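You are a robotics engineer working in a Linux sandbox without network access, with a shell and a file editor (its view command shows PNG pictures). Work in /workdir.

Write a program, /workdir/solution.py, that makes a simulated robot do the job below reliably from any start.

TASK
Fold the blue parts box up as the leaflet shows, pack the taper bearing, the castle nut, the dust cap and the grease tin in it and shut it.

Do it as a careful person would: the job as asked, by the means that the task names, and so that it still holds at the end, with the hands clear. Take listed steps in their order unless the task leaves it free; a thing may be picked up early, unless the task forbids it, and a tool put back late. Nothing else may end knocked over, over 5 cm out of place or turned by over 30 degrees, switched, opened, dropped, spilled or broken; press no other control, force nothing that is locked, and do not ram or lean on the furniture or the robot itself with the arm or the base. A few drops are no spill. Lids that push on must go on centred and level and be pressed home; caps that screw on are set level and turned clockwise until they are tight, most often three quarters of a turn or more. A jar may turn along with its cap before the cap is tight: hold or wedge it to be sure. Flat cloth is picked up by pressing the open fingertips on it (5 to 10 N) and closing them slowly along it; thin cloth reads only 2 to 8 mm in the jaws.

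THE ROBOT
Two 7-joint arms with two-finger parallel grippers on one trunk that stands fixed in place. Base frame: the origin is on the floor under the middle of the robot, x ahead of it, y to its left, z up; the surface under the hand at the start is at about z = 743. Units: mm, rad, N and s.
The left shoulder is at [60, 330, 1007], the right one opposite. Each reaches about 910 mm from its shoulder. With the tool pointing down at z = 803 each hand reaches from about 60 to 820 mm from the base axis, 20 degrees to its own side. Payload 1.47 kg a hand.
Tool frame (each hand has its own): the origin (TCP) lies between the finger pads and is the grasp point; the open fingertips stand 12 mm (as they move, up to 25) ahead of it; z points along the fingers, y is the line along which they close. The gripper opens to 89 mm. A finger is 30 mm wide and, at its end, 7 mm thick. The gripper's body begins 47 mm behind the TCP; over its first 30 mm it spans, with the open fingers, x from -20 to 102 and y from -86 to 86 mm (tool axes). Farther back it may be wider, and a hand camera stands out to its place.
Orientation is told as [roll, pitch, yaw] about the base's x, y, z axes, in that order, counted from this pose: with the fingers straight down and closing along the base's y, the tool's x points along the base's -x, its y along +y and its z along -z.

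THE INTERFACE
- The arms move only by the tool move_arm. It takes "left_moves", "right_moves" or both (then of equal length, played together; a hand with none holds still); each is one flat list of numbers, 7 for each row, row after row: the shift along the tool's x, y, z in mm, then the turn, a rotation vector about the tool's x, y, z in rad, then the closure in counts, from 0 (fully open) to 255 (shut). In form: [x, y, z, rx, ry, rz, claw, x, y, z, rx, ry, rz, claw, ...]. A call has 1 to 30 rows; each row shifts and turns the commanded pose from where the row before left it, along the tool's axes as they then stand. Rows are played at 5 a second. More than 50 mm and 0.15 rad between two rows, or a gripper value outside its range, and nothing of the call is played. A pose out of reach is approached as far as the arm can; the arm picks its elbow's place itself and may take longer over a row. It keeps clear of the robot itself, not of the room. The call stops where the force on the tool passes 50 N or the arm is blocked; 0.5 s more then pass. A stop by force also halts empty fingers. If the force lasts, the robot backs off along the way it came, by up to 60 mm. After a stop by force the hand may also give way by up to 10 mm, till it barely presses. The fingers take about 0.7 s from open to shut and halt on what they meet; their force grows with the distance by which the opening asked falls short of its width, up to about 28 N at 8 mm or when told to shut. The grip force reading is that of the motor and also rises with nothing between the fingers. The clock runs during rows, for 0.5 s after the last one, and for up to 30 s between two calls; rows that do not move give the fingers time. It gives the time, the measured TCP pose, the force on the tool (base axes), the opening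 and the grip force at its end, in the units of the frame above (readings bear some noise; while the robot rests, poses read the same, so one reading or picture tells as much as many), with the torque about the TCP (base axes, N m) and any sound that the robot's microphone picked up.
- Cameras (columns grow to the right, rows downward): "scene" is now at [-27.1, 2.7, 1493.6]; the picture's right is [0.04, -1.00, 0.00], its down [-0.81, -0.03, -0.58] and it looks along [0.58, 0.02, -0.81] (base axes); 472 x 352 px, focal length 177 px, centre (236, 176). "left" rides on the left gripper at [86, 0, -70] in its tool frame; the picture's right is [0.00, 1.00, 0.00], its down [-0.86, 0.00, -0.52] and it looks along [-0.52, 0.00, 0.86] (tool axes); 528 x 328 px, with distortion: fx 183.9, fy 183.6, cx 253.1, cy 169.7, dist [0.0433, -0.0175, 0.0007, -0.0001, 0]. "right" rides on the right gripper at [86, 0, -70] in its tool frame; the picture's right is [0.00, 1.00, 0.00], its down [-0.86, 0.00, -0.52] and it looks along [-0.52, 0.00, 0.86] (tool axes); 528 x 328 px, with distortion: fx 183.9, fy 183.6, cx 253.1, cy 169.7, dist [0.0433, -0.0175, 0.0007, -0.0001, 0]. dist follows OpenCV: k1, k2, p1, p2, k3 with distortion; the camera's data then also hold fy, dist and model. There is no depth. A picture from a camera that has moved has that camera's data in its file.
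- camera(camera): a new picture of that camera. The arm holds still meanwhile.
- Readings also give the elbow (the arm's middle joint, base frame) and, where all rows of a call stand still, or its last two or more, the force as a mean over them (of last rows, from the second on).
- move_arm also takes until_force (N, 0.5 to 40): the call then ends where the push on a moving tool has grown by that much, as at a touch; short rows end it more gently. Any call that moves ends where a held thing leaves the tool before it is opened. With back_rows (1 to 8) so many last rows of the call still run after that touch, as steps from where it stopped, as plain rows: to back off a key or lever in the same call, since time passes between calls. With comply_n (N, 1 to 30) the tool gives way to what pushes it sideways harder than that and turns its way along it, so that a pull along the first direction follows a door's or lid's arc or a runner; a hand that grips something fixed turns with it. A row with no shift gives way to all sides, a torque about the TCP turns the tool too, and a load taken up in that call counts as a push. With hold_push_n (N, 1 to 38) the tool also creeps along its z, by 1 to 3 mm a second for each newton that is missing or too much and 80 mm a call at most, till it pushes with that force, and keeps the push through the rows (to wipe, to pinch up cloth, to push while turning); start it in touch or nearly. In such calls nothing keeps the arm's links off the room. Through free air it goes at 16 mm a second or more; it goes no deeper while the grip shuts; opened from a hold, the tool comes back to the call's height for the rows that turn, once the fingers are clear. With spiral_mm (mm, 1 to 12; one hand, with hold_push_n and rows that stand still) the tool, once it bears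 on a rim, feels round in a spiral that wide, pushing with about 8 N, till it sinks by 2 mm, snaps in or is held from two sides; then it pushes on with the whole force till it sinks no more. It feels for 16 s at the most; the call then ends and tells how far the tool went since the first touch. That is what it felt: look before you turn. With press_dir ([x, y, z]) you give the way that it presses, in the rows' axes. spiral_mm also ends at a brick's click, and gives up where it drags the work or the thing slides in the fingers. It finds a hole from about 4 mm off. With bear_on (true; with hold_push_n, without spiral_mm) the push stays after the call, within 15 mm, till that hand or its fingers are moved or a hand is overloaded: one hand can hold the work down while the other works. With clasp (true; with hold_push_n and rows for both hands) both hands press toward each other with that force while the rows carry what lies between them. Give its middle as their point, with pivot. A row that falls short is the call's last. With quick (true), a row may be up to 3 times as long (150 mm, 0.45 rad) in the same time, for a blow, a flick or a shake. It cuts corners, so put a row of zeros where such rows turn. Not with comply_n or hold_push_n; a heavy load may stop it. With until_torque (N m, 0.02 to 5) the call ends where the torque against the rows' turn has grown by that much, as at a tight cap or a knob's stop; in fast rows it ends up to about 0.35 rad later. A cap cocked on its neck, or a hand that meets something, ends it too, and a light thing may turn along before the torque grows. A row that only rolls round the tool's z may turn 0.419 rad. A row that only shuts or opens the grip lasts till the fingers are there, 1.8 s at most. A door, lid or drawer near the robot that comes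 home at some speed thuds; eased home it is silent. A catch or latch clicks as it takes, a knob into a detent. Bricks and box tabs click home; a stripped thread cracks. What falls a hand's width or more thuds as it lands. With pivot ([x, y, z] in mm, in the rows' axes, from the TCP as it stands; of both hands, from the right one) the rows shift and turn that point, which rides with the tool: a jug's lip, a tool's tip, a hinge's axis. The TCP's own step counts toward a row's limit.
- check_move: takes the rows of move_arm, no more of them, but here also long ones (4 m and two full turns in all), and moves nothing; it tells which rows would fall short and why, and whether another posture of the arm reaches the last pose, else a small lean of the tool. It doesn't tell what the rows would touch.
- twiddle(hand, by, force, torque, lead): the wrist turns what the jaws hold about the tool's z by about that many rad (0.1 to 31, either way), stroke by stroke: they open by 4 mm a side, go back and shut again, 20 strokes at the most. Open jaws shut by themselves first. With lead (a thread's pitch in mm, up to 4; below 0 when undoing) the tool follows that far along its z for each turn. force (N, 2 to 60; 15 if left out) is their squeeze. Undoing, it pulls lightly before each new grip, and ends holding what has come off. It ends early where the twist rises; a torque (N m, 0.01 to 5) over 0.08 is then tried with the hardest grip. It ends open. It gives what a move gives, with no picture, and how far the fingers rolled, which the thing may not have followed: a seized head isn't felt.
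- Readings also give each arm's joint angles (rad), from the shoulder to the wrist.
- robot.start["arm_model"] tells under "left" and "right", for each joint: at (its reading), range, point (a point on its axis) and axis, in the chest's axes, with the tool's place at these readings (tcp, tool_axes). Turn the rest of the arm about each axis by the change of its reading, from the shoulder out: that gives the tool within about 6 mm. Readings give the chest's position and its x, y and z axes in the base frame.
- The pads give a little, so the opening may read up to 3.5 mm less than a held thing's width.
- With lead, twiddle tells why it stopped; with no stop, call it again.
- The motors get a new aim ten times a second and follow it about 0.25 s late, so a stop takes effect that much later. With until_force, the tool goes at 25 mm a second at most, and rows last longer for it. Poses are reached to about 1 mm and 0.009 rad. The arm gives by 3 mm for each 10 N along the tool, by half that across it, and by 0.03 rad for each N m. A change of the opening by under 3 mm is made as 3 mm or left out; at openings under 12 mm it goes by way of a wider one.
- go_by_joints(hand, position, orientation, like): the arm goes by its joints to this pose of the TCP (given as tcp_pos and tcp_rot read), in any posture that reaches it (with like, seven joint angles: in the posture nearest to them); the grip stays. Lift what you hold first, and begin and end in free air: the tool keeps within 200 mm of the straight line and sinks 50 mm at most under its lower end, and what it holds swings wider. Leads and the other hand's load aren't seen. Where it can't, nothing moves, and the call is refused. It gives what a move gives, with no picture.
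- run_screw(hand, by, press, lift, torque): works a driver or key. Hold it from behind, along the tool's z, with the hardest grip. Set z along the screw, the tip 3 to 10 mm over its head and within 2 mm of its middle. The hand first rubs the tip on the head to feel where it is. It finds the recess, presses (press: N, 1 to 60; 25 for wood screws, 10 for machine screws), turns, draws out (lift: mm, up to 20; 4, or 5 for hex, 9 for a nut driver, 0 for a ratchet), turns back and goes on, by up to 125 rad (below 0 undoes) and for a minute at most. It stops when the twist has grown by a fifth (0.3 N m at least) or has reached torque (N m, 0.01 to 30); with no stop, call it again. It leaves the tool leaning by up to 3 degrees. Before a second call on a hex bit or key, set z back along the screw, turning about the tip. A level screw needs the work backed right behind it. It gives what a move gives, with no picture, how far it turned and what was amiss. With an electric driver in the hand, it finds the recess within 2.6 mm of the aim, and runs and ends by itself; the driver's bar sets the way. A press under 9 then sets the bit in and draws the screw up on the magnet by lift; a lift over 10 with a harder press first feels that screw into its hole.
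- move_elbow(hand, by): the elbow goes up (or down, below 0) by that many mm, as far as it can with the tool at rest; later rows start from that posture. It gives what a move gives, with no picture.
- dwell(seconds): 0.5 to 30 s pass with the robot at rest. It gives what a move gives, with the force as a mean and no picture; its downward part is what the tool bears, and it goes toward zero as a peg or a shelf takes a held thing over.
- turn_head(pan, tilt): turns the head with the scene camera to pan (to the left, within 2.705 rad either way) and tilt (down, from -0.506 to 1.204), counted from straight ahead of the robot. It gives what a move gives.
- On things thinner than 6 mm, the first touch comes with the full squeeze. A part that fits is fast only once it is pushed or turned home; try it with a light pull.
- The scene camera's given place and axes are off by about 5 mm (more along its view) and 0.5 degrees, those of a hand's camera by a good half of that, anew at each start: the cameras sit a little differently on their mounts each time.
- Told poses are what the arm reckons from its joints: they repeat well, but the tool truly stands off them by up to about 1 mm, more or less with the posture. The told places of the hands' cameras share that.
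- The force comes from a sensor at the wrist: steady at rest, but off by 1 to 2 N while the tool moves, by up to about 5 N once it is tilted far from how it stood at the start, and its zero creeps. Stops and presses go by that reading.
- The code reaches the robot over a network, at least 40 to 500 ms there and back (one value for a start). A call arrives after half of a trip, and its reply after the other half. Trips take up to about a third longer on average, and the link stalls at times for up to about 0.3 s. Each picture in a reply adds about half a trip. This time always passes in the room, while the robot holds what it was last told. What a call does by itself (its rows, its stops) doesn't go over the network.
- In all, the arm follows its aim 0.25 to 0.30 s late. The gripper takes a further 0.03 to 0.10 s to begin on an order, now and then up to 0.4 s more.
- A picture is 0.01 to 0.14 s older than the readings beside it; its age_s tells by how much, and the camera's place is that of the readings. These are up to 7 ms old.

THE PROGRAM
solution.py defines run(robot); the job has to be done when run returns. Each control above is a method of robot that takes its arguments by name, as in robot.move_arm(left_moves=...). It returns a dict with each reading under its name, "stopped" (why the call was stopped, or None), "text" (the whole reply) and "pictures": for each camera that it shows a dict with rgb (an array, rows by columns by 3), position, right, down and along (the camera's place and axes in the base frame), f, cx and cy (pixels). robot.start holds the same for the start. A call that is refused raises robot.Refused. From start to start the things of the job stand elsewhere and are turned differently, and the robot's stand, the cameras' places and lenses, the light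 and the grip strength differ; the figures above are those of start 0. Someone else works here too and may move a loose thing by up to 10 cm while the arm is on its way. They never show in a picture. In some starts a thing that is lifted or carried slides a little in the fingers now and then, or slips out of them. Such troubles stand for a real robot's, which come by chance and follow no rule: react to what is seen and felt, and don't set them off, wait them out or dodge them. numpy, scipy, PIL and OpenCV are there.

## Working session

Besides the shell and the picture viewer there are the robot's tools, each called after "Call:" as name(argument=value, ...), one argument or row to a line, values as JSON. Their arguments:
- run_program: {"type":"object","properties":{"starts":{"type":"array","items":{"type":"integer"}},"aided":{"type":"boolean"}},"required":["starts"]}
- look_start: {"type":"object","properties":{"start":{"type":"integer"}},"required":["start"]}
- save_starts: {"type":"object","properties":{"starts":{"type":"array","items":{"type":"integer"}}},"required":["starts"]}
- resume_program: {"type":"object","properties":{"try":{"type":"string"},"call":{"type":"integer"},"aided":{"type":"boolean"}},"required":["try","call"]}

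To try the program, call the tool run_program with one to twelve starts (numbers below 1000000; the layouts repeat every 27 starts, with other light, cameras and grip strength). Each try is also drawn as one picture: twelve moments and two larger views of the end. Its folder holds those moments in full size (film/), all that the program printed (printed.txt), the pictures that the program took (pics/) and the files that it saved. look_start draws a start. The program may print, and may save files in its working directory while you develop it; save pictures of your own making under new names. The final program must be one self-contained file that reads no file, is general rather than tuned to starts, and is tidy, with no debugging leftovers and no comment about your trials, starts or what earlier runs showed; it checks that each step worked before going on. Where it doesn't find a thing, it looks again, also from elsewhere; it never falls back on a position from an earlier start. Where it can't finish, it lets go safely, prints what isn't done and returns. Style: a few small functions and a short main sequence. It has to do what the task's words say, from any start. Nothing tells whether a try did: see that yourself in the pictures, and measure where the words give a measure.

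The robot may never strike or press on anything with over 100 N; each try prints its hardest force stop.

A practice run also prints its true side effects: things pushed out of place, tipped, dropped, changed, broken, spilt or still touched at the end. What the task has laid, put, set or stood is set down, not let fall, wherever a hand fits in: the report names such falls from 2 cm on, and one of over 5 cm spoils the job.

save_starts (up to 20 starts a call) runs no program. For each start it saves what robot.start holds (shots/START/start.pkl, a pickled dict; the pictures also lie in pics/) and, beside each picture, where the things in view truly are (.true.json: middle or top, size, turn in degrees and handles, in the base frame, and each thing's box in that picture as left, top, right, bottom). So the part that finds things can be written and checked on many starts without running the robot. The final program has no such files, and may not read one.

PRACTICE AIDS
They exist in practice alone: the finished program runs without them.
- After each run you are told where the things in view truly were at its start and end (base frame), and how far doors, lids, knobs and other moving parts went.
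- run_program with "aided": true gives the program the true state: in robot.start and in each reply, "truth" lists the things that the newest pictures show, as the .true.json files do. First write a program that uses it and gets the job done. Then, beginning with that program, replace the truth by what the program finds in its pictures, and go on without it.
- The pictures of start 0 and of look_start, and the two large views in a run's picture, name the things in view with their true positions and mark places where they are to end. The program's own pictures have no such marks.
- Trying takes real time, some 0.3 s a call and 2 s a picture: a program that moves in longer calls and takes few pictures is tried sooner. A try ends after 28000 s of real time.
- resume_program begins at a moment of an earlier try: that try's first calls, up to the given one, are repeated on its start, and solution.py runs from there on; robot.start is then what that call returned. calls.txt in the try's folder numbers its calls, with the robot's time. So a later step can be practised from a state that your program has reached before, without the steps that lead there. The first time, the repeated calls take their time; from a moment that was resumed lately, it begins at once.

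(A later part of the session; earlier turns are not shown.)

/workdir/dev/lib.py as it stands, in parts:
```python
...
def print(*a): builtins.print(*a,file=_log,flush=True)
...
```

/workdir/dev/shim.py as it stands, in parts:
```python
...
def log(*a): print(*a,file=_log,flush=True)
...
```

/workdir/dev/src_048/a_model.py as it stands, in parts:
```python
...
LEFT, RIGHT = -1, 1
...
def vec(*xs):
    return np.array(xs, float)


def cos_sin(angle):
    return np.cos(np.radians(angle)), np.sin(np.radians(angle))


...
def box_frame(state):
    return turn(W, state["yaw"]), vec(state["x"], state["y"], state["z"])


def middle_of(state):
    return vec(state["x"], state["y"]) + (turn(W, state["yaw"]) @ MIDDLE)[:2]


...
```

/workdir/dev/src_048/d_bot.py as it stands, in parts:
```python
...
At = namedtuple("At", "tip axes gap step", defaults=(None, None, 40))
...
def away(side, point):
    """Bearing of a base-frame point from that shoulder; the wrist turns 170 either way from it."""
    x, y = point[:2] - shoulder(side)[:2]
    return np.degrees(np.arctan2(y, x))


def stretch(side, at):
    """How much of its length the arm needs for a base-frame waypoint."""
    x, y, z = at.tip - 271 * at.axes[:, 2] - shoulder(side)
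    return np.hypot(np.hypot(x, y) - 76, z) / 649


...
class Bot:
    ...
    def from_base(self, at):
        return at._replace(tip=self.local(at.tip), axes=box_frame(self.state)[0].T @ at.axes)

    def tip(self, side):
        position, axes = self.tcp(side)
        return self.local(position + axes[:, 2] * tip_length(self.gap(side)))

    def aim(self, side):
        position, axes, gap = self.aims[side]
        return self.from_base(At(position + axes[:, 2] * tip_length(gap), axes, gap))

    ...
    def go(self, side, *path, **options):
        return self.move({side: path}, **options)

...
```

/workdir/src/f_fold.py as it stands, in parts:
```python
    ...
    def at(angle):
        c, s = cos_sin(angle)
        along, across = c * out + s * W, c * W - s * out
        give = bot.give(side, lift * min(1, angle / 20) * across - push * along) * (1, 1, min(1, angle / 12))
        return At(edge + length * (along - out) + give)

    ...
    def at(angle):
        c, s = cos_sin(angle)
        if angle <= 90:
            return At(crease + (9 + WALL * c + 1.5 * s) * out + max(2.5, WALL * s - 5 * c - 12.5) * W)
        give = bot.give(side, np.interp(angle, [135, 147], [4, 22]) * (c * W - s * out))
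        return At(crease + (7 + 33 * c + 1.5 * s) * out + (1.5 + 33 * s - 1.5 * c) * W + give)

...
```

Call:
run_program(
  starts=[45,46,48,49,50,51,52,53],
  aided=true,
)

```text
start 45: the program ran to its end; ended at 973 s after 442 calls; force stops 0; side effects: none; picture: runs/050_start45/film.png
truly, at the start (base frame, mm): blue parts box middle [524.0, -83.0, 742.0], turned -85.0 degrees; taper bearing middle [783.0, 234.0, 748.0], turned 105.0 degrees; blue parts box inside top [526.0, -83.0, 743.0], turned -85.0 degrees; castle nut middle [488.0, 126.0, 749.0], turned 178.0 degrees; dust cap middle [576.0, -286.0, 749.0], turned -128.0 degrees; grease tin middle [679.0, -292.0, 749.0], turned -104.0 degrees; blue parts box right front ear middle [441.0, -219.0, 742.0], turned to -0.0 degrees (shut 90.0, open 0.0); blue parts box right side middle [536.0, -211.0, 742.0], turned to 0.0 degrees (shut 90.0, open 0.0); blue parts box left front ear middle [418.0, 36.0, 742.0], turned to -0.0 degrees (shut 90.0, open 0.0); blue parts box left side middle [513.0, 45.0, 742.0], turned to 0.0 degrees (shut 90.0, open 0.0); blue parts box right back ear middle [628.0, -202.0, 742.0], turned to 0.0 degrees (shut 90.0, open 0.0); blue parts box left back ear middle [605.0, 53.0, 742.0], turned to 0.0 degrees (shut 90.0, open 0.0); blue parts box front wall middle [431.0, -92.0, 742.0], turned to -0.0 degrees (shut 90.0, open 0.0); blue parts box wall top middle [407.0, -94.0, 742.0], turned to -0.0 degrees (shut 90.0, open 0.0); blue parts box inner wall middle [382.0, -96.0, 742.0], turned to 0.0 degrees (shut 90.0, open 0.0); blue parts box right lid wing middle [718.0, -184.0, 742.0], turned to 0.0 degrees (shut 90.0, open 0.0)
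truly, at the end (base frame, mm): blue parts box inside top [480.0, 0.0, 743.0], turned -94.0 degrees; blue parts box right side middle [472.0, -106.0, 763.0], turned to 90.6 degrees (shut 90.0, open 0.0); blue parts box right lid wing middle [477.0, -101.0, 766.0], turned to 93.5 degrees (shut 90.0, open 0.0); blue parts box left side middle [485.0, 107.0, 763.0], turned to 90.0 degrees (shut 90.0, open 0.0); blue parts box left lid wing middle [490.0, 101.0, 766.0], turned to 93.5 degrees (shut 90.0, open 0.0); blue parts box wall top middle [410.0, 5.0, 785.0], turned to 86.9 degrees (shut 90.0, open 0.0); blue parts box lid middle [486.0, 0.0, 782.0], turned to 94.8 degrees (shut 90.0, open 0.0); blue parts box inner wall middle [414.0, 5.0, 764.0], turned to 92.1 degrees (shut 90.0, open 0.0); blue parts box front wall middle [407.0, 5.0, 763.0], turned to 89.3 degrees (shut 90.0, open 0.0); blue parts box back wall middle [551.0, -4.0, 763.0], turned to 87.2 degrees (shut 90.0, open 0.0)
truly, parts that move: blue parts box right front ear turns from 90 (shut) to 0 (open) degrees: -0 at the start, -75 to 141.7 on the way, 89.6 at the end; blue parts box right side turns from 90 (shut) to 0 (open) degrees: 0 at the start, 0 to 159.5 on the way, 90.6 at the end; blue parts box left front ear turns from 90 (shut) to 0 (open) degrees: -0 at the start, -75.3 to 144.8 on the way, 89.5 at the end; blue parts box left side turns from 90 (shut) to 0 (open) degrees: 0 at the start, 0 to 159.6 on the way, 90 at the end; blue parts box right back ear turns from 90 (shut) to 0 (open) degrees: 0 at the start, -74.9 to 150.8 on the way, 89.4 at the end; blue parts box left back ear turns from 90 (shut) to 0 (open) degrees: 0 at the start, -75.2 to 142.4 on the way, 89.4 at the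 end; blue parts box front wall turns from 90 (shut) to 0 (open) degrees: -0 at the start, -0 to 90.6 on the way, 89.3 at the end; blue parts box wall top turns from 90 (shut) to 0 (open) degrees: -0 at the start, -0 to 98.1 on the way, 86.9 at the end
The box is folded, packed and shut.

start 46: the program ran to its end; ended at 914 s after 442 calls; force stops 0; side effects: none; picture: runs/050_start46/film.png
truly, at the start (base frame, mm): blue parts box middle [488.0, 148.0, 738.0], turned -90.0 degrees; taper bearing middle [361.0, 448.0, 744.0], turned -39.0 degrees; blue parts box inside top [490.0, 148.0, 739.0], turned -90.0 degrees; castle nut middle [531.0, 531.0, 745.0], turned 180.0 degrees; dust cap middle [460.0, -60.0, 746.0], turned -21.0 degrees; grease tin middle [592.0, -121.0, 745.0], turned -97.0 degrees; blue parts box right side middle [489.0, 20.0, 738.0], turned to 0.0 degrees (shut 90.0, open 0.0); blue parts box right back ear middle [581.0, 21.0, 738.0], turned to 0.0 degrees (shut 90.0, open 0.0); blue parts box right front ear middle [393.0, 20.0, 738.0], turned to -0.0 degrees (shut 90.0, open 0.0); blue parts box back wall middle [581.0, 149.0, 738.0], turned to -0.0 degrees (shut 90.0, open 0.0); blue parts box front wall middle [395.0, 148.0, 738.0], turned to -0.0 degrees (shut 90.0, open 0.0); blue parts box right lid wing middle [673.0, 31.0, 738.0], turned to 0.0 degrees (shut 90.0, open 0.0); blue parts box wall top middle [370.0, 148.0, 738.0], turned to -0.0 degrees (shut 90.0, open 0.0); blue parts box inner wall middle [346.0, 147.0, 738.0], turned to 0.0 degrees (shut 90.0, open 0.0); blue parts box lid middle [669.0, 149.0, 738.0], turned to 0.0 degrees (shut 90.0, open 0.0); leaflet middle [738.0, 587.0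, 869.0], turned -84.0 degrees
truly, at the end (base frame, mm): blue parts box right lid wing middle [488.0, -98.0, 763.0], turned to 93.7 degrees (shut 90.0, open 0.0); blue parts box right side middle [483.0, -104.0, 760.0], turned to 90.5 degrees (shut 90.0, open 0.0); blue parts box left side middle [485.0, 109.0, 760.0], turned to 90.0 degrees (shut 90.0, open 0.0); blue parts box left lid wing middle [489.0, 103.0, 763.0], turned to 94.2 degrees (shut 90.0, open 0.0); blue parts box wall top middle [415.0, 3.0, 781.0], turned to 86.9 degrees (shut 90.0, open 0.0); blue parts box lid middle [491.0, 3.0, 779.0], turned to 94.1 degrees (shut 90.0, open 0.0); blue parts box inner wall middle [419.0, 3.0, 760.0], turned to 92.2 degrees (shut 90.0, open 0.0); blue parts box front wall middle [412.0, 3.0, 760.0], turned to 89.3 degrees (shut 90.0, open 0.0); blue parts box back wall middle [556.0, 2.0, 760.0], turned to 87.1 degrees (shut 90.0, open 0.0)
truly, parts that move: blue parts box right side turns from 90 (shut) to 0 (open) degrees: 0 at the start, 0 to 159.2 on the way, 90.5 at the end; blue parts box right back ear turns from 90 (shut) to 0 (open) degrees: 0 at the start, -74 to 148.9 on the way, 89.4 at the end; blue parts box right front ear turns from 90 (shut) to 0 (open) degrees: -0 at the start, -74.1 to 143.1 on the way, 89.6 at the end; blue parts box back wall turns from 90 (shut) to 0 (open) degrees: -0 at the start, -0.9 to 90.6 on the way, 87.1 at the end; blue parts box front wall turns from 90 (shut) to 0 (open) degrees: -0 at the start, -0 to 90.6 on the way, 89.3 at the end; blue parts box right lid wing turns from 90 (shut) to 0 (open) degrees: 0 at the start, -0.7 to 161.4 on the way, 93.7 at the end; blue parts box wall top turns from 90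 (shut) to 0 (open) degrees: -0 at the start, -0 to 98.1 on the way, 86.9 at the end; blue parts box inner wall turns from 90 (shut) to 0 (open) degrees: 0 at the start, 0 to 109 on the way, 92.2 at the end
The box is folded, packed and shut.

start 48: the program ran to its end; ended at 919 s after 442 calls; force stops 0; side effects: none; picture: runs/050_start48/film.png
truly, at the start (base frame, mm): blue parts box middle [523.0, 94.0, 745.0], turned -112.0 degrees; taper bearing middle [594.0, 316.0, 752.0], turned 141.0 degrees; blue parts box inside top [525.0, 93.0, 747.0], turned -112.0 degrees; castle nut middle [508.0, 346.0, 753.0], turned 170.0 degrees; dust cap middle [544.0, -143.0, 753.0], turned -71.0 degrees; grease tin middle [670.0, -182.0, 753.0], turned -150.0 degrees; blue parts box left front ear middle [484.0, 249.0, 745.0], turned to -0.0 degrees (shut 90.0, open 0.0); blue parts box inner wall middle [392.0, 148.0, 745.0], turned to -0.0 degrees (shut 90.0, open 0.0); blue parts box wall top middle [414.0, 139.0, 745.0], turned to -0.0 degrees (shut 90.0, open 0.0); blue parts box left side middle [572.0, 212.0, 745.0], turned to 0.0 degrees (shut 90.0, open 0.0); blue parts box right front ear middle [386.0, 12.0, 745.0], turned to -0.0 degrees (shut 90.0, open 0.0); blue parts box front wall middle [437.0, 130.0, 745.0], turned to -0.0 degrees (shut 90.0, open 0.0); blue parts box right side middle [474.0, -25.0, 745.0], turned to 0.0 degrees (shut 90.0, open 0.0); blue parts box right back ear middle [560.0, -60.0, 745.0], turned to 0.0 degrees (shut 90.0, open 0.0); blue parts box left back ear middle [658.0, 177.0, 745.0], turned to 0.0 degrees (shut 90.0, open 0.0); blue parts box right lid wing middle [648.0, -86.0, 745.0],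 turned to 0.0 degrees (shut 90.0, open 0.0)
truly, at the end (base frame, mm): blue parts box inside top [500.0, -4.0, 747.0], turned -91.0 degrees; blue parts box right side middle [497.0, -110.0, 767.0], turned to 90.3 degrees (shut 90.0, open 0.0); blue parts box right lid wing middle [501.0, -105.0, 770.0], turned to 93.8 degrees (shut 90.0, open 0.0); blue parts box left side middle [501.0, 103.0, 767.0], turned to 89.8 degrees (shut 90.0, open 0.0); blue parts box left lid wing middle [505.0, 97.0, 770.0], turned to 93.9 degrees (shut 90.0, open 0.0); blue parts box wall top middle [430.0, -2.0, 788.0], turned to 87.6 degrees (shut 90.0, open 0.0); blue parts box lid middle [506.0, -4.0, 786.0], turned to 94.6 degrees (shut 90.0, open 0.0); blue parts box inner wall middle [434.0, -2.0, 768.0], turned to 91.5 degrees (shut 90.0, open 0.0); blue parts box front wall middle [427.0, -2.0, 767.0], turned to 89.3 degrees (shut 90.0, open 0.0); blue parts box back wall middle [571.0, -5.0, 767.0], turned to 87.2 degrees (shut 90.0, open 0.0)
truly, parts that move: blue parts box left front ear turns from 90 (shut) to 0 (open) degrees: -0 at the start, -76.3 to 145.5 on the way, 89.5 at the end; blue parts box inner wall turns from 90 (shut) to 0 (open) degrees: -0 at the start, -0 to 108.8 on the way, 91.5 at the end; blue parts box wall top turns from 90 (shut) to 0 (open) degrees: -0 at the start, -0 to 98 on the way, 87.6 at the end; blue parts box left side turns from 90 (shut) to 0 (open) degrees: 0 at the start, 0 to 159.9 on the way, 89.8 at the end; blue parts box right front ear turns from 90 (shut) to 0 (open) degrees: -0 at the start, -75.7 to 144.3 on the way, 89.5 at the end; blue parts box front wall turns from 90 (shut) to 0 (open) degrees: -0 at the start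, -0 to 90.6 on the way, 89.3 at the end; blue parts box right side turns from 90 (shut) to 0 (open) degrees: 0 at the start, 0 to 159.8 on the way, 90.3 at the end; blue parts box right back ear turns from 90 (shut) to 0 (open) degrees: 0 at the start, -75.7 to 144.3 on the way, 89.4 at the end
The box is folded, packed and shut.

start 49: the program ran to its end; ended at 1063 s after 471 calls; force stops 0; side effects: none; picture: runs/050_start49/film.png
truly, at the start (base frame, mm): blue parts box middle [574.0, -116.0, 741.0], turned -126.0 degrees; taper bearing middle [424.0, 72.0, 748.0], turned -5.0 degrees; blue parts box inside top [575.0, -117.0, 743.0], turned -126.0 degrees; castle nut middle [602.0, 94.0, 749.0], turned -139.0 degrees; dust cap middle [377.0, -308.0, 749.0], turned -134.0 degrees; grease tin middle [541.0, -463.0, 749.0], turned 39.0 degrees; blue parts box left front ear middle [571.0, 43.0, 741.0], turned to -0.0 degrees (shut 90.0, open 0.0); blue parts box inner wall middle [458.0, -33.0, 741.0], turned to 0.0 degrees (shut 90.0, open 0.0); blue parts box wall top middle [478.0, -47.0, 741.0], turned to -0.0 degrees (shut 90.0, open 0.0); blue parts box front wall middle [498.0, -62.0, 741.0], turned to -0.0 degrees (shut 90.0, open 0.0); blue parts box left side middle [649.0, -12.0, 741.0], turned to 0.0 degrees (shut 90.0, open 0.0); blue parts box right back ear middle [574.0, -274.0, 741.0], turned to 0.0 degrees (shut 90.0, open 0.0); blue parts box right side middle [499.0, -220.0, 741.0], turned to 0.0 degrees (shut 90.0, open 0.0); blue parts box right lid wing middle [654.0, -319.0, 741.0], turned to 0.0 degrees (shut 90.0, open 0.0); blue parts box right front ear middle [422.0, -165.0, 741.0], turned to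 -0.0 degrees (shut 90.0, open 0.0); blue parts box left back ear middle [724.0, -66.0, 741.0], turned to 0.0 degrees (shut 90.0, open 0.0)
truly, at the end (base frame, mm): blue parts box inside top [418.0, -79.0, 743.0], turned -100.0 degrees; blue parts box left lid wing middle [440.0, 19.0, 766.0], turned to 93.2 degrees (shut 90.0, open 0.0); blue parts box left side middle [436.0, 25.0, 763.0], turned to 90.6 degrees (shut 90.0, open 0.0); blue parts box right lid wing middle [403.0, -179.0, 766.0], turned to 93.5 degrees (shut 90.0, open 0.0); blue parts box right side middle [397.0, -184.0, 763.0], turned to 90.6 degrees (shut 90.0, open 0.0); blue parts box wall top middle [349.0, -67.0, 785.0], turned to 87.4 degrees (shut 90.0, open 0.0); blue parts box lid middle [424.0, -80.0, 783.0], turned to 94.2 degrees (shut 90.0, open 0.0); blue parts box inner wall middle [353.0, -67.0, 764.0], turned to 91.7 degrees (shut 90.0, open 0.0); blue parts box front wall middle [346.0, -66.0, 763.0], turned to 89.3 degrees (shut 90.0, open 0.0); blue parts box back wall middle [488.0, -92.0, 763.0], turned to 87.1 degrees (shut 90.0, open 0.0)
truly, parts that move: blue parts box left front ear turns from 90 (shut) to 0 (open) degrees: -0 at the start, -76 to 142.4 on the way, 89.6 at the end; blue parts box inner wall turns from 90 (shut) to 0 (open) degrees: 0 at the start, 0 to 108.9 on the way, 91.7 at the end; blue parts box wall top turns from 90 (shut) to 0 (open) degrees: -0 at the start, -0 to 98.1 on the way, 87.4 at the end; blue parts box front wall turns from 90 (shut) to 0 (open) degrees: -0 at the start, -0 to 90.6 on the way, 89.3 at the end; blue parts box left side turns from 90 (shut) to 0 (open) degrees: 0 at the start, 0 to 159.9 on the way, 90.6 at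 the end; blue parts box right back ear turns from 90 (shut) to 0 (open) degrees: 0 at the start, -74.8 to 149.8 on the way, 89.4 at the end; blue parts box right side turns from 90 (shut) to 0 (open) degrees: 0 at the start, 0 to 159.5 on the way, 90.6 at the end; blue parts box right lid wing turns from 90 (shut) to 0 (open) degrees: 0 at the start, -1.1 to 160.6 on the way, 93.5 at the end
The box is folded, packed and shut.

start 50: the program ran to its end; ended at 938 s after 439 calls; force stops 0; side effects: none; picture: runs/050_start50/film.png
truly, at the start (base frame, mm): blue parts box middle [462.0, 64.0, 748.0], turned -127.0 degrees; taper bearing middle [435.0, 362.0, 755.0], turned 149.0 degrees; blue parts box inside top [463.0, 63.0, 750.0], turned -127.0 degrees; castle nut middle [566.0, 299.0, 756.0], turned 142.0 degrees; dust cap middle [407.0, -222.0, 756.0], turned -114.0 degrees; grease tin middle [536.0, -295.0, 756.0], turned 49.0 degrees; blue parts box right back ear middle [458.0, -94.0, 748.0], turned to 0.0 degrees (shut 90.0, open 0.0); blue parts box right lid wing middle [537.0, -141.0, 748.0], turned to 0.0 degrees (shut 90.0, open 0.0); blue parts box right side middle [384.0, -38.0, 748.0], turned to 0.0 degrees (shut 90.0, open 0.0); blue parts box left front ear middle [464.0, 224.0, 748.0], turned to -0.0 degrees (shut 90.0, open 0.0); blue parts box wall top middle [368.0, 136.0, 748.0], turned to -0.0 degrees (shut 90.0, open 0.0); blue parts box front wall middle [388.0, 121.0, 748.0], turned to -0.0 degrees (shut 90.0, open 0.0); blue parts box inner wall middle [349.0, 150.0, 748.0], turned to 0.0 degrees (shut 90.0, open 0.0); blue parts box left side middle [540.0, 166.0, 748.0], turned to 0.0 degrees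 (shut 90.0, open 0.0); blue parts box back wall middle [536.0, 8.0, 748.0], turned to -0.0 degrees (shut 90.0, open 0.0); blue parts box lid middle [606.0, -46.0, 748.0], turned to 0.0 degrees (shut 90.0, open 0.0)
truly, at the end (base frame, mm): blue parts box inside top [484.0, 2.0, 750.0], turned -93.0 degrees; blue parts box left side middle [488.0, 108.0, 770.0], turned to 90.0 degrees (shut 90.0, open 0.0); blue parts box left lid wing middle [493.0, 102.0, 773.0], turned to 94.5 degrees (shut 90.0, open 0.0); blue parts box right side middle [477.0, -104.0, 770.0], turned to 90.3 degrees (shut 90.0, open 0.0); blue parts box right lid wing middle [482.0, -99.0, 773.0], turned to 94.0 degrees (shut 90.0, open 0.0); blue parts box wall top middle [414.0, 6.0, 791.0], turned to 86.9 degrees (shut 90.0, open 0.0); blue parts box lid middle [490.0, 2.0, 789.0], turned to 94.3 degrees (shut 90.0, open 0.0); blue parts box inner wall middle [418.0, 6.0, 771.0], turned to 92.1 degrees (shut 90.0, open 0.0); blue parts box front wall middle [411.0, 6.0, 770.0], turned to 89.3 degrees (shut 90.0, open 0.0); blue parts box back wall middle [555.0, -2.0, 770.0], turned to 87.2 degrees (shut 90.0, open 0.0); leaflet middle [797.0, 386.0, 879.0], turned -81.0 degrees
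truly, parts that move: blue parts box right back ear turns from 90 (shut) to 0 (open) degrees: 0 at the start, -74.3 to 144.6 on the way, 89.4 at the end; blue parts box right lid wing turns from 90 (shut) to 0 (open) degrees: 0 at the start, -1 to 160.5 on the way, 94 at the end; blue parts box right side turns from 90 (shut) to 0 (open) degrees: 0 at the start, 0 to 159.3 on the way, 90.3 at the end; blue parts box left front ear turns from 90 (shut) to 0 (open) degrees: -0 at the start, -75 to 143.4 on the way, 89.5 at the end; blue parts box wall top turns from 90 (shut) to 0 (open) degrees: -0 at the start, -0 to 97.9 on the way, 86.9 at the end; blue parts box front wall turns from 90 (shut) to 0 (open) degrees: -0 at the start, -0 to 90.6 on the way, 89.3 at the end; blue parts box inner wall turns from 90 (shut) to 0 (open) degrees: 0 at the start, 0 to 109.2 on the way, 92.1 at the end; blue parts box left side turns from 90 (shut) to 0 (open) degrees: 0 at the start, 0 to 159.5 on the way, 90 at the end
The box is folded, packed and shut.

start 51: the program ran to its end; ended at 891 s after 442 calls; force stops 0; side effects: none; picture: runs/050_start51/film.png
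truly, at the start (base frame, mm): blue parts box middle [550.0, -168.0, 751.0], turned -95.0 degrees; taper bearing middle [632.0, 75.0, 757.0], turned 69.0 degrees; blue parts box inside top [551.0, -168.0, 752.0], turned -95.0 degrees; castle nut middle [710.0, 147.0, 758.0], turned 67.0 degrees; dust cap middle [551.0, -381.0, 758.0], turned -115.0 degrees; grease tin middle [418.0, -404.0, 758.0], turned -22.0 degrees; blue parts box right front ear middle [444.0, -288.0, 751.0], turned to -0.0 degrees (shut 90.0, open 0.0); blue parts box inner wall middle [407.0, -156.0, 751.0], turned to 0.0 degrees (shut 90.0, open 0.0); blue parts box wall top middle [432.0, -158.0, 751.0], turned to -0.0 degrees (shut 90.0, open 0.0); blue parts box right side middle [539.0, -295.0, 751.0], turned to 0.0 degrees (shut 90.0, open 0.0); blue parts box front wall middle [457.0, -160.0, 751.0], turned to -0.0 degrees (shut 90.0, open 0.0); blue parts box right back ear middle [632.0, -302.0, 751.0], turned to 0.0 degrees (shut 90.0, open 0.0); blue parts box left front ear middle [465.0, -33.0, 751.0], turned to -0.0 degrees (shut 90.0, open 0.0); blue parts box back wall middle [643.0, -175.0, 751.0], turned to -0.0 degrees (shut 90.0, open 0.0)
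truly, at the end (base frame, mm): blue parts box inside top [478.0, 3.0, 752.0], turned -93.0 degrees; blue parts box left side middle [481.0, 110.0, 772.0], turned to 89.3 degrees (shut 90.0, open 0.0); blue parts box left lid wing middle [485.0, 103.0, 776.0], turned to 95.5 degrees (shut 90.0, open 0.0); blue parts box right lid wing middle [476.0, -98.0, 776.0], turned to 93.9 degrees (shut 90.0, open 0.0); blue parts box right side middle [471.0, -103.0, 772.0], turned to 90.0 degrees (shut 90.0, open 0.0); blue parts box lid middle [483.0, 3.0, 792.0], turned to 93.9 degrees (shut 90.0, open 0.0); blue parts box wall top middle [407.0, 6.0, 794.0], turned to 88.6 degrees (shut 90.0, open 0.0); blue parts box inner wall middle [411.0, 6.0, 773.0], turned to 90.5 degrees (shut 90.0, open 0.0); blue parts box front wall middle [404.0, 6.0, 772.0], turned to 89.3 degrees (shut 90.0, open 0.0); blue parts box back wall middle [548.0, 0.0, 772.0], turned to 87.1 degrees (shut 90.0, open 0.0)
truly, parts that move: blue parts box right front ear turns from 90 (shut) to 0 (open) degrees: -0 at the start, -75.8 to 144 on the way, 89.5 at the end; blue parts box inner wall turns from 90 (shut) to 0 (open) degrees: 0 at the start, 0 to 109.7 on the way, 90.5 at the end; blue parts box wall top turns from 90 (shut) to 0 (open) degrees: -0 at the start, -0 to 97.9 on the way, 88.6 at the end; blue parts box right side turns from 90 (shut) to 0 (open) degrees: 0 at the start, 0 to 159.8 on the way, 90 at the end; blue parts box front wall turns from 90 (shut) to 0 (open) degrees: -0 at the start, -0 to 90.6 on the way, 89.3 at the end; blue parts box right back ear turns from 90 (shut) to 0 (open) degrees: 0 at the start, -75.7 to 149.2 on the way, 89.3 at the end; blue parts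 box left front ear turns from 90 (shut) to 0 (open) degrees: -0 at the start, -73.1 to 148.1 on the way, 89.5 at the end; blue parts box back wall turns from 90 (shut) to 0 (open) degrees: -0 at the start, -0.9 to 90.6 on the way, 87.1 at the end
The box is folded, packed and shut.

start 52: the program ran to its end; ended at 25 s after 15 calls; force stops 0; side effects: none; picture: runs/050_start52/film.png
truly, at the start (base frame, mm): blue parts box middle [600.0, 6.0, 751.0], turned -121.0 degrees; taper bearing middle [702.0, 266.0, 757.0], turned 110.0 degrees; blue parts box inside top [602.0, 5.0, 752.0], turned -121.0 degrees; castle nut middle [730.0, 170.0, 758.0], turned -32.0 degrees; dust cap middle [489.0, -210.0, 758.0], turned 165.0 degrees; grease tin middle [613.0, -286.0, 758.0], turned -89.0 degrees; blue parts box right front ear middle [453.0, -55.0, 751.0], turned to -0.0 degrees (shut 90.0, open 0.0); blue parts box right side middle [535.0, -104.0, 751.0], turned to 0.0 degrees (shut 90.0, open 0.0); blue parts box right back ear middle [614.0, -151.0, 751.0], turned to 0.0 degrees (shut 90.0, open 0.0); blue parts box front wall middle [520.0, 54.0, 751.0], turned to -0.0 degrees (shut 90.0, open 0.0); blue parts box wall top middle [499.0, 66.0, 751.0], turned to -0.0 degrees (shut 90.0, open 0.0); blue parts box right lid wing middle [698.0, -190.0, 751.0], turned to 0.0 degrees (shut 90.0, open 0.0); blue parts box inner wall middle [478.0, 79.0, 751.0], turned to 0.0 degrees (shut 90.0, open 0.0); blue parts box back wall middle [680.0, -42.0, 751.0], turned to -0.0 degrees (shut 90.0, open 0.0)
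truly, at the end (base frame, mm): blue parts box middle [600.0, 6.0, 751.0], turned -121.0 degrees; taper bearing middle [702.0, 266.0, 757.0], turned 110.0 degrees; blue parts box inside top [602.0, 5.0, 752.0], turned -121.0 degrees; castle nut middle [730.0, 170.0, 758.0], turned -32.0 degrees; dust cap middle [489.0, -210.0, 758.0], turned 165.0 degrees; grease tin middle [613.0, -286.0, 758.0], turned -89.0 degrees; blue parts box back wall middle [680.0, -42.0, 751.0], turned to -0.0 degrees (shut 90.0, open 0.0); blue parts box left back ear middle [745.0, 68.0, 751.0], turned to 0.0 degrees (shut 90.0, open 0.0); blue parts box left side middle [666.0, 116.0, 751.0], turned to 0.0 degrees (shut 90.0, open 0.0); blue parts box lid middle [756.0, -87.0, 751.0], turned to 0.0 degrees (shut 90.0, open 0.0); blue parts box right back ear middle [614.0, -152.0, 751.0], turned to 0.0 degrees (shut 90.0, open 0.0); blue parts box right side middle [535.0, -104.0, 751.0], turned to 0.0 degrees (shut 90.0, open 0.0); blue parts box front wall middle [520.0, 54.0, 751.0], turned to 0.0 degrees (shut 90.0, open 0.0); blue parts box wall top middle [499.0, 66.0, 751.0], turned to -0.0 degrees (shut 90.0, open 0.0); blue parts box left lid wing middle [819.0, 13.0, 751.0], turned to 0.0 degrees (shut 90.0, open 0.0); blue parts box right lid wing middle [698.0, -190.0, 751.0], turned to 0.0 degrees (shut 90.0, open 0.0)
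truly, parts that move: blue parts box right front ear turns from 90 (shut) to 0 (open) degrees: -0 at the start, -0 to -0 on the way, -0 at the end; blue parts box right side turns from 90 (shut) to 0 (open) degrees: 0 at the start, 0 to 0 on the way, 0 at the end; blue parts box right back ear turns from 90 (shut) to 0 (open) degrees: 0 at the start, 0 to 0 on the way, 0 at the end; blue parts box front wall turns from 90 (shut) to 0 (open) degrees: -0 at the start, -0 to -0 on the way, 0 at the end; blue parts box wall top turns from 90 (shut) to 0 (open) degrees: -0 at the start, -0 to -0 on the way, -0 at the end; blue parts box right lid wing turns from 90 (shut) to 0 (open) degrees: 0 at the start, 0 to 0 on the way, 0 at the end; blue parts box inner wall turns from 90 (shut) to 0 (open) degrees: 0 at the start, 0 to 0 on the way, 0 at the end; blue parts box back wall turns from 90 (shut) to 0 (open) degrees: -0 at the start, -0 to -0 on the way, -0 at the end
Stopped: a hand could not reach its place. Not done: find box, make room, fold tray, fold back ears, raise lid, fold lid flaps, pack, shut lid
The hands may not be clear: a hand could not reach its place.

start 53: the program ran to its end; ended at 876 s after 442 calls; force stops 0; side effects: none; picture: runs/050_start53/film.png
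truly, at the start (base frame, mm): blue parts box middle [450.0, -141.0, 736.0], turned -78.0 degrees; taper bearing middle [521.0, 229.0, 743.0], turned -34.0 degrees; blue parts box inside top [451.0, -141.0, 738.0], turned -78.0 degrees; castle nut middle [402.0, 100.0, 743.0], turned -23.0 degrees; dust cap middle [330.0, -363.0, 744.0], turned -2.0 degrees; grease tin middle [510.0, -358.0, 744.0], turned 27.0 degrees; blue parts box right side middle [477.0, -267.0, 736.0], turned to 0.0 degrees (shut 90.0, open 0.0); blue parts box right front ear middle [384.0, -287.0, 736.0], turned to -0.0 degrees (shut 90.0, open 0.0); blue parts box right back ear middle [568.0, -246.0, 736.0], turned to 0.0 degrees (shut 90.0, open 0.0); blue parts box left back ear middle [513.0, 3.0, 736.0], turned to 0.0 degrees (shut 90.0, open 0.0); blue parts box left side middle [422.0, -16.0, 736.0], turned to 0.0 degrees (shut 90.0, open 0.0); blue parts box front wall middle [359.0, -161.0, 736.0], turned to -0.0 degrees (shut 90.0, open 0.0); blue parts box left lid wing middle [604.0, 13.0, 736.0], turned to 0.0 degrees (shut 90.0, open 0.0); blue parts box right lid wing middle [655.0, -217.0, 736.0], turned to 0.0 degrees (shut 90.0, open 0.0); blue parts box left front ear middle [329.0, -37.0, 736.0], turned to -0.0 degrees (shut 90.0, open 0.0); blue parts box wall top middle [334.0, -167.0, 736.0], turned to -0.0 degrees (shut 90.0, open 0.0)
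truly, at the end (base frame, mm): blue parts box inside top [445.0, -118.0, 738.0], turned -103.0 degrees; blue parts box right side middle [420.0, -221.0, 758.0], turned to 89.9 degrees (shut 90.0, open 0.0); blue parts box right lid wing middle [426.0, -217.0, 761.0], turned to 93.4 degrees (shut 90.0, open 0.0); blue parts box left side middle [467.0, -13.0, 758.0], turned to 89.7 degrees (shut 90.0, open 0.0); blue parts box left lid wing middle [470.0, -20.0, 761.0], turned to 92.9 degrees (shut 90.0, open 0.0); blue parts box wall top middle [377.0, -102.0, 779.0], turned to 89.5 degrees (shut 90.0, open 0.0); blue parts box lid middle [450.0, -119.0, 777.0], turned to 94.3 degrees (shut 90.0, open 0.0); blue parts box lid flap middle [385.0, -104.0, 758.0], turned to 85.2 degrees (shut 90.0, open 0.0); blue parts box inner wall middle [380.0, -103.0, 758.0], turned to 89.6 degrees (shut 90.0, open 0.0); blue parts box front wall middle [373.0, -101.0, 758.0], turned to 89.3 degrees (shut 90.0, open 0.0); blue parts box back wall middle [514.0, -133.0, 758.0], turned to 87.2 degrees (shut 90.0, open 0.0); leaflet middle [798.0, 195.0, 867.0], turned -80.0 degrees
truly, parts that move: blue parts box right side turns from 90 (shut) to 0 (open) degrees: 0 at the start, 0 to 159.4 on the way, 89.9 at the end; blue parts box right front ear turns from 90 (shut) to 0 (open) degrees: -0 at the start, -74.6 to 144.2 on the way, 89.5 at the end; blue parts box right back ear turns from 90 (shut) to 0 (open) degrees: 0 at the start, -74.6 to 146.7 on the way, 89.3 at the end; blue parts box left back ear turns from 90 (shut) to 0 (open) degrees: 0 at the start, -75.6 to 143.3 on the way, 89.3 at the end; blue parts box left side turns from 90 (shut) to 0 (open) degrees: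 0 at the start, 0 to 159.7 on the way, 89.7 at the end; blue parts box front wall turns from 90 (shut) to 0 (open) degrees: -0 at the start, -0 to 90.6 on the way, 89.3 at the end; blue parts box left lid wing turns from 90 (shut) to 0 (open) degrees: 0 at the start, 0 to 160.3 on the way, 92.9 at the end; blue parts box right lid wing turns from 90 (shut) to 0 (open) degrees: 0 at the start, 0 to 161 on the way, 93.4 at the end
The box is folded, packed and shut.
```

```bash
cd /workdir && cut -c1-260 runs/050_start52/log.txt; dev/S 050
```

```text
STEP find_box call 0 t 0.0 cpu 0
 .1 1s find_box:610 
 .2 2s survey:570 l [-599.8  355.5  299.5] F[-0.  0.  0.] g88.8 
 .3 4s survey:571 l [-469.6  430.   287. ] F[ 0. -0.  0.] g88.8 
 .4 5s survey:570 r [192.8 420.5 299.6] F[ 0.  0. -0.] g88.8 
 .5 10s survey:571 r [470.1 430.1 286.8] F[0. 0. 0.] g88.8 
 .9 17s touch_blank:603 l [-0.5 48.6 25.1] F[-0.  0.  0.] g0.0 
 .10 20s touch_blank:604 l [-0.4 47.7  9.1] F[-0. -0.  1.] g0.0 
 .11 23s survey:570 l [ -1.3  46.8 233.6] F[0. 0. 0.] g73.5 OFF[ -0.9  -1.  -66.4] 
   >> 11 survey left hand out of reach, approached as far as the arm can: row 10 (row 10: the arm is stretched; short by 16.0 mm and 0.0 rad)
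FAILED Failed('a hand could not reach its place') ['find_box:616', 'survey:570', 'rise:523', 'go:511', 'move:493']
 .15 25s draw_out:1043 l [ -0.6  45.5 238.5] F[-0. -0.  0.] g73.5 OFF[  -0.5   -2.4 -121.5] 
   >> 15 draw_out left hand out of reach, approached as far as the arm can: row 5 (row 5: the arm is stretched; short by 13.0 mm and 0.0 rad)
END 15 25.1
== runs/050_start45 drag:2 pry:18 fold_ear14 lock_front13 tuck_in7  picks 7
== runs/050_start46 drag:2 pry:18 fold_ear14 lock_front13 tuck_in7  picks 7
== runs/050_start48 drag:2 pry:18 fold_ear14 lock_front13 tuck_in7  picks 7
   >> 192 lock_front stopped in row 30 (right hand): the held thing left the tool; the commanded pose is now t
== runs/050_start49 drag:2 pry:18 fold_ear14 lock_front13 tuck_in7  picks 10
== runs/050_start50 drag:3 pry:18 fold_ear14 lock_front13 tuck_in7  picks 6
== runs/050_start51 drag:2 pry:18 fold_ear14 lock_front13 tuck_in7  picks 7
   >> 193 lock_front stopped in row 1 (right hand): the held thing left the tool; the commanded pose is now th
== runs/050_start52 drag:0 pry:0 fold_ear0 lock_front0 tuck_in0  picks 0
   >> 11 survey left hand out of reach, approached as far as the arm can: row 10 (row 10: the arm is stretched
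FAILED Failed('a hand could not reach its place') ['find_box:616', 'survey:570', 'rise:523', 'go:511', 'move:4
   >> 15 draw_out left hand out of reach, approached as far as the arm can: row 5 (row 5: the arm is stretched
 .11 23s survey:570 l [ -1.3  46.8 233.6] F[0. 0. 0.] g73.5 OFF[ -0.9  -1.  -66.4] 
 .15 25s draw_out:1043 l [ -0.6  45.5 238.5] F[-0. -0.  0.] g73.5 OFF[  -0.5   -2.4 -121.5] 
== runs/050_start53 drag:2 pry:18 fold_ear14 lock_front13 tuck_in7  picks 7
```

```bash
cd /workdir && dev/P <<'EOF'
@@ d
        u, v, w = self.aim(side).tip
        self.go(side, At(vec(u, v, max(w, height)), gap=gap, step=25))
==>
        """Goes up to that height, drawing toward the shoulder where the arm would be too short."""
        (R, t), at = box_frame(self.state), self.aim(side)
        top = At(R @ at.tip + t + max(0, height - at.tip[2]) * W, R @ at.axes, gap, 25)
        excess = 750 * max(0, stretch(side, top) - 0.95) * vec(*cos_sin(away(side, top.tip)), 0)
        self.go(side, self.from_base(top._replace(tip=top.tip - excess)))
@@ e
    side = LEFT if bot.state["y"] > 0 else RIGHT
==>
    side = LEFT if middle_of(bot.state)[1] > 0 else RIGHT
EOF
awk 'length>120{print FILENAME":"FNR": "length}' src/*.py; python3 -m pyflakes --version 2>/dev/null; dev/B; for d in runs/04[89]* runs/050*; do echo -n "$(basename $d) "; grep -E '^fit' $d/log.txt | awk '{print $4}' | sed 's/n=//' | sort -n | head -3 | tr '\n' ' '; echo; done | column -c 200
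```

```text
src/f_fold.py:281: 122
1367 linesbash: column: command not found
```

```bash
cd /workdir && cat > dev/M <<'EOF'
#!/usr/bin/env python3
# margins over batches
import sys,glob,re,collections,numpy as np
F=collections.defaultdict(list); A=collections.defaultdict(list); FO=collections.defaultdict(list)
for b in sys.argv[1:]:
  for d in sorted(glob.glob(f'/workdir/runs/{b}*')):
    try: L=open(d+'/log.txt').read().split('\n')
    except: continue
    for l in L:
        m=re.match(r'fit \d+ (\S+) n=(\d+) ?(?:err \[\s*(\S+)\s+(\S+)\s*\] (\S+))?(.*)',l)
        if m:
            F[m[1]].append((int(m[2]),*(abs(float(m[i] or 0)) for i in(3,4,5))))
            for k,a,t in re.findall(r'(\w+) (-?\d+)/(-?\w+)',m[6]): A[m[1],k].append((int(a),float(t)))
        m=re.match(r' \.\d+ \d+s (\w+):\d+',l)
        if m:
            for f in re.findall(r'F\[([^]]*)\]',l): FO[m[1]].append((np.linalg.norm(np.array(f.split(),float)),d[-11:]))
for k,v in F.items(): v=np.array(v); print(k,len(v),'n min',v[:,0].min(),'err med',np.median(v[:,1:],0).round(1),'max',v[:,1:].max(0))
for k,v in A.items(): v=np.array(v); print(k,len(v),'seen',v[:,0].min(),np.median(v[:,0]),v[:,0].max())
print({k:(round(max(v)[0]),max(v)[1]) for k,v in FO.items() if max(v)[0]>6})
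EOF
chmod +x dev/M; dev/M 048 049 050
```

```text
loose_parts 177 n min 525.0 err med [0.7 1.  0.3] max [2.7 3.8 1.3]
make_room 45 n min 583.0 err med [0.8 1.  0.2] max [1.8 2.2 0.6]
calibrate_cameras 22 n min 415.0 err med [0.7 0.4 0.2] max [2.4 1.9 0.5]
fold_tray 66 n min 120.0 err med [0.5 0.5 0.3] max [1.6 1.9 0.9]
fold_side 44 n min 123.0 err med [0.6 0.4 0.3] max [1.9 2.8 1.1]
fold_ear 88 n min 104.0 err med [0.6 0.9 0.4] max [2.4 3.5 1.2]
fold_front_wall 44 n min 131.0 err med [0.8 2.3 0.4] max [5.2 3.8 1.2]
fold_back_ears 66 n min 234.0 err med [0.5 1.4 0.3] max [2.8 3.2 1. ]
fold_lid_flaps 44 n min 198.0 err med [0.8 2.  0.2] max [3.8 4.6 1.3]
crease_wing 44 n min 115.0 err med [0.5 1.8 0.3] max [3.8 8.8 1.6]
put_in 88 n min 193.0 err med [1.  1.4 0.6] max [12.2  4.6  1.7]
pack 89 n min 212.0 err med [0.5 1.8 0.2] max [3.9 3.2 0.8]
lid_opening 66 n min 203.0 err med [0.9 1.4 0.2] max [6.2 3.6 0.9]
('fold_side', 'RS') 22 seen 86.0 94.0 96.0
('fold_side', 'RFE') 22 seen -43.0 -41.0 -40.0
('fold_side', 'RBE') 22 seen -44.0 -0.5 7.0
('fold_side', 'LS') 22 seen 87.0 94.5 100.0
('fold_side', 'LFE') 22 seen -45.0 -42.0 -41.0
('fold_side', 'LBE') 22 seen -44.0 -4.0 7.0
('fold_ear', 'LFE') 22 seen 80.0 83.0 95.0
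('fold_ear', 'LS') 44 seen 71.0 88.0 177.0
('fold_ear', 'RFE') 22 seen 77.0 85.5 91.0
('fold_ear', 'RS') 44 seen 75.0 87.0 220.0
('fold_front_wall', 'FW') 44 seen 50.0 71.5 92.0
('fold_front_wall', 'WT') 22 seen 51.0 56.5 63.0
('fold_front_wall', 'IW') 22 seen 24.0 30.5 37.0
('fold_ear', 'LBE') 22 seen 77.0 83.0 114.0
('fold_ear', 'RBE') 22 seen 76.0 83.0 114.0
('crease_wing', 'RLW') 22 seen 91.0 98.0 102.0
('crease_wing', 'BW') 44 seen 73.0 81.0 91.0
('crease_wing', 'lid') 44 seen -5.0 9.0 17.0
('crease_wing', 'LLW') 22 seen 88.0 96.0 100.0
('fold_lid_flaps', 'BW') 22 seen 40.0 43.0 44.0
('fold_lid_flaps', 'lid') 22 seen -2.0 -1.0 4.0
('lid_opening', 'BW') 66 seen 40.0 83.0 92.0
('lid_opening', 'lid') 66 seen -2.0 69.0 100.0
{'survey': (66, '050_start52'), 'slide': (9, '048_start34'), 'hold': (41, '048_start39'), 'pry': (19, '048_start41'), 'fold_side': (22, '048_start47'), 'raise_front': (11, '048_start47'), 'lock_front': (20, '050_start53'), 'take_wall': (8, '050_start53'), 'raise_lid': (8, '049_start44'), 'reach_in': (8, '050_start49'), 'draw_out': (122, '050_start52'), 'tuck_in': (8, '048_start41')}
```

```bash
cd /workdir && grep -E '^fit .*(S (1[0-9][0-9]|2[0-9][0-9]|7[0-5])/|BE 1[0-9][0-9]|LLW 8)' runs/04[89]*/log.txt runs/050*/log.txt | cut -c6-140; python3 - <<'EOF'
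import glob,re
for f in sorted(glob.glob('runs/04[89]*/log.txt')+glob.glob('runs/050*/log.txt')):
    for l in open(f):
        m=re.match(r'fit \d+ (\S+) n=(\d+) err \[\s*(\S+)\s+(\S+)\s*\]',l)
        if m and max(abs(float(m[3])),abs(float(m[4])))>4.5: print(f[5:16],l.strip())
EOF
cat dev/V
```

```text
048_start30/log.txt:fit 240 fold_ear n=152 err [-0.5  1.8] 0.8 RBE 84/85 RS 184/90
048_start34/log.txt:fit 223 fold_ear n=145 err [0.2 1.9] 0.5 RBE 83/85 RS 103/91
048_start35/log.txt:fit 255 fold_ear n=139 err [-0.6  3.3] -0.1 RBE 83/86 RS 175/90
048_start35/log.txt:fit 304 crease_wing n=179 err [-0.6  3.1] 0.2 LLW 88/91 BW 77/81 lid 12/7
048_start39/log.txt:fit 239 fold_ear n=134 err [0.  2.3] 0.4 RBE 114/86 RS 93/90
048_start40/log.txt:fit 255 fold_ear n=141 err [-0.7  1.4] 0.2 RBE 78/87 RS 109/91
048_start47/log.txt:fit 239 fold_ear n=112 err [0.5 0.7] 0.6 RBE 83/84 RS 103/90
049_start27/log.txt:fit 243 fold_ear n=151 err [ 0.5 -1.4] -0.7 LBE 83/84 LS 167/90
049_start36/log.txt:fit 224 fold_ear n=138 err [0.6 2.1] 0.3 LBE 83/85 LS 153/91
049_start38/log.txt:fit 254 fold_ear n=136 err [-0.   2.6] -0.4 LBE 83/86 LS 144/90
049_start42/log.txt:fit 227 fold_ear n=134 err [0.7 0.1] -0.9 LBE 83/86 LS 177/90
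049_start43/log.txt:fit 239 fold_ear n=136 err [-0.7  1.9] 0.6 RBE 82/87 RS 173/90
050_start45/log.txt:fit 239 fold_ear n=139 err [-1.1  2.8] 0.7 RBE 83/88 RS 220/91
050_start46/log.txt:fit 227 fold_ear n=141 err [-0.7  1.4] -0.6 LBE 114/83 LS 88/91
050_start46/log.txt:fit 239 fold_ear n=125 err [-1.1  1.3] 1.0 RBE 83/87 RS 104/91
050_start48/log.txt:fit 227 fold_ear n=116 err [ 0.5 -0.7] -0.6 LBE 83/83 LS 104/90
050_start48/log.txt:fit 239 fold_ear n=155 err [-0.7 -1. ] 0.7 RBE 82/84 RS 173/90
050_start49/log.txt:fit 191 fold_ear n=132 err [-1.1  0.6] 0.8 RFE 77/83 RS 75/88
050_start49/log.txt:fit 255 fold_ear n=124 err [-0.8  2.3] 0.5 RBE 83/88 RS 103/91
050_start50/log.txt:fit 224 fold_ear n=152 err [0.3 0. ] -0.9 LBE 83/84 LS 103/90
050_start50/log.txt:fit 236 fold_ear n=145 err [-0.4  0.2] 0.5 RBE 76/84 RS 102/90
050_start51/log.txt:fit 157 fold_side n=144 err [-0.3 -2.8] 0.2 LS 100/93 LFE -42/-40 LBE 7/-40
050_start51/log.txt:fit 227 fold_ear n=122 err [-2.4  1.7] -0.3 LBE 83/82 LS 71/90
050_start51/log.txt:fit 239 fold_ear n=111 err [-1.   3.5] 0.0 RBE 114/86 RS 216/90
050_start51/log.txt:fit 288 crease_wing n=170 err [-3.8  4. ] 0.9 LLW 89/97 BW 74/81 lid 16/7
048_start30 fit 428 lid_opening n=293 err [4.7 0.2] 0.5 BW 91/91 lid 67/67
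048_start34 fit 411 lid_opening n=277 err [ 5.4 -1.3] -0.8 BW 91/91 lid 68/68
048_start35 fit 443 lid_opening n=296 err [ 5.1 -0.5] -0.1 BW 90/91 lid 68/67
048_start39 fit 427 lid_opening n=275 err [ 5.3 -0.6] -0.7 BW 91/91 lid 67/68
048_start41 fit 454 lid_opening n=240 err [ 5.8 -1.1] 0.1 BW 90/91 lid 69/68
049_start27 fit 443 lid_opening n=276 err [ 6.2 -1.9] -0.6 BW 92/91 lid 66/68
049_start33 fit 235 fold_front_wall n=175 err [5.2 2.9] 0.9 FW 91/89
049_start36 fit 424 lid_opening n=270 err [4.9 1.4] -0.1 BW 88/91 lid 70/68
049_start38 fit 454 lid_opening n=278 err [5.2 1.8] -0.6 BW 87/91 lid 70/68
049_start42 fit 403 put_in n=258 err [3.2 4.6] -0.7
049_start42 fit 427 lid_opening n=252 err [4.8 0.5] -0.3 BW 89/91 lid 70/68
050_start46 fit 351 put_in n=262 err [-11.    2.3] 0.9
050_start48 fit 427 lid_opening n=308 err [ 4.6 -2.5] -0.5 BW 92/91 lid 66/68
050_start49 fit 281 crease_wing n=176 err [-1.2  8.8] -1.6 RLW 97/94 BW 85/81 lid 1/7
050_start51 fit 190 fold_front_wall n=166 err [-4.6  1.1] 0.5 FW 54/50 WT 54/56 IW 33/33
050_start51 fit 249 fold_lid_flaps n=301 err [1.6 4.6] 0.6
050_start51 fit 351 put_in n=290 err [-12.2   2.3] 0.5
050_start51 fit 377 put_in n=285 err [-8.5  4.2] 0.1
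050_start51 fit 403 put_in n=269 err [-9.7  4.1] 0.9
050_start53 fit 377 put_in n=316 err [-7.6  0.7] 0.6
#!/usr/bin/env python3
# V run scale call[:l|r|s] ...  overlay (after refit unless raw) of saved views
import pickle,glob,os,sys
os.chdir('/workdir')
exec(''.join(open(f).read() for f in sorted(glob.glob('src/*.py'))))
def load(r):
    f=open(f'/workdir/runs/{r}/views.pkl','rb'); out={}
    try:
        while True: x=pickle.load(f); out[x[0]]=x
    except EOFError: return out
if __name__=='__main__':
    D=load(sys.argv[1]); k=float(sys.argv[2]); ims=[]; draw='plain' not in sys.argv
    for a in sys.argv[3:]:
        if a=='plain': continue
        n,_,w=a.partition(':'); n,views,st,fo,T=D[int(n)]; st=defaultdict(float,st); fit_box(views,st,fo)
        for cam in views:
            if w and cam['name'][0] not in w: continue
            P=[px for _,_,px in faces(cam,st,place_panels(st))]; c=np.median(np.vstack(P),0)
            im=cv2.resize(cam['rgb'][...,::-1],None,fx=k,fy=k,interpolation=cv2.INTER_CUBIC); im=(255*(im/255.)**.6).astype(np.uint8)
            if draw:
                for px in P: cv2.polylines(im,[np.round((px+.5)*k-.5).astype(np.int32)],True,(0,255,255),1)
            ims.append(cv2.getRectSubPix(im,(560,460),tuple(map(float,c*k))))
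    n=min(3,len(ims)) if len(ims)!=4 else 2
    while len(ims)%n: ims.append(ims[0]*0)
    cv2.imwrite('dev/m.png',np.vstack([np.hstack(ims[i:i+n]) for i in range(0,len(ims),n)]))
```

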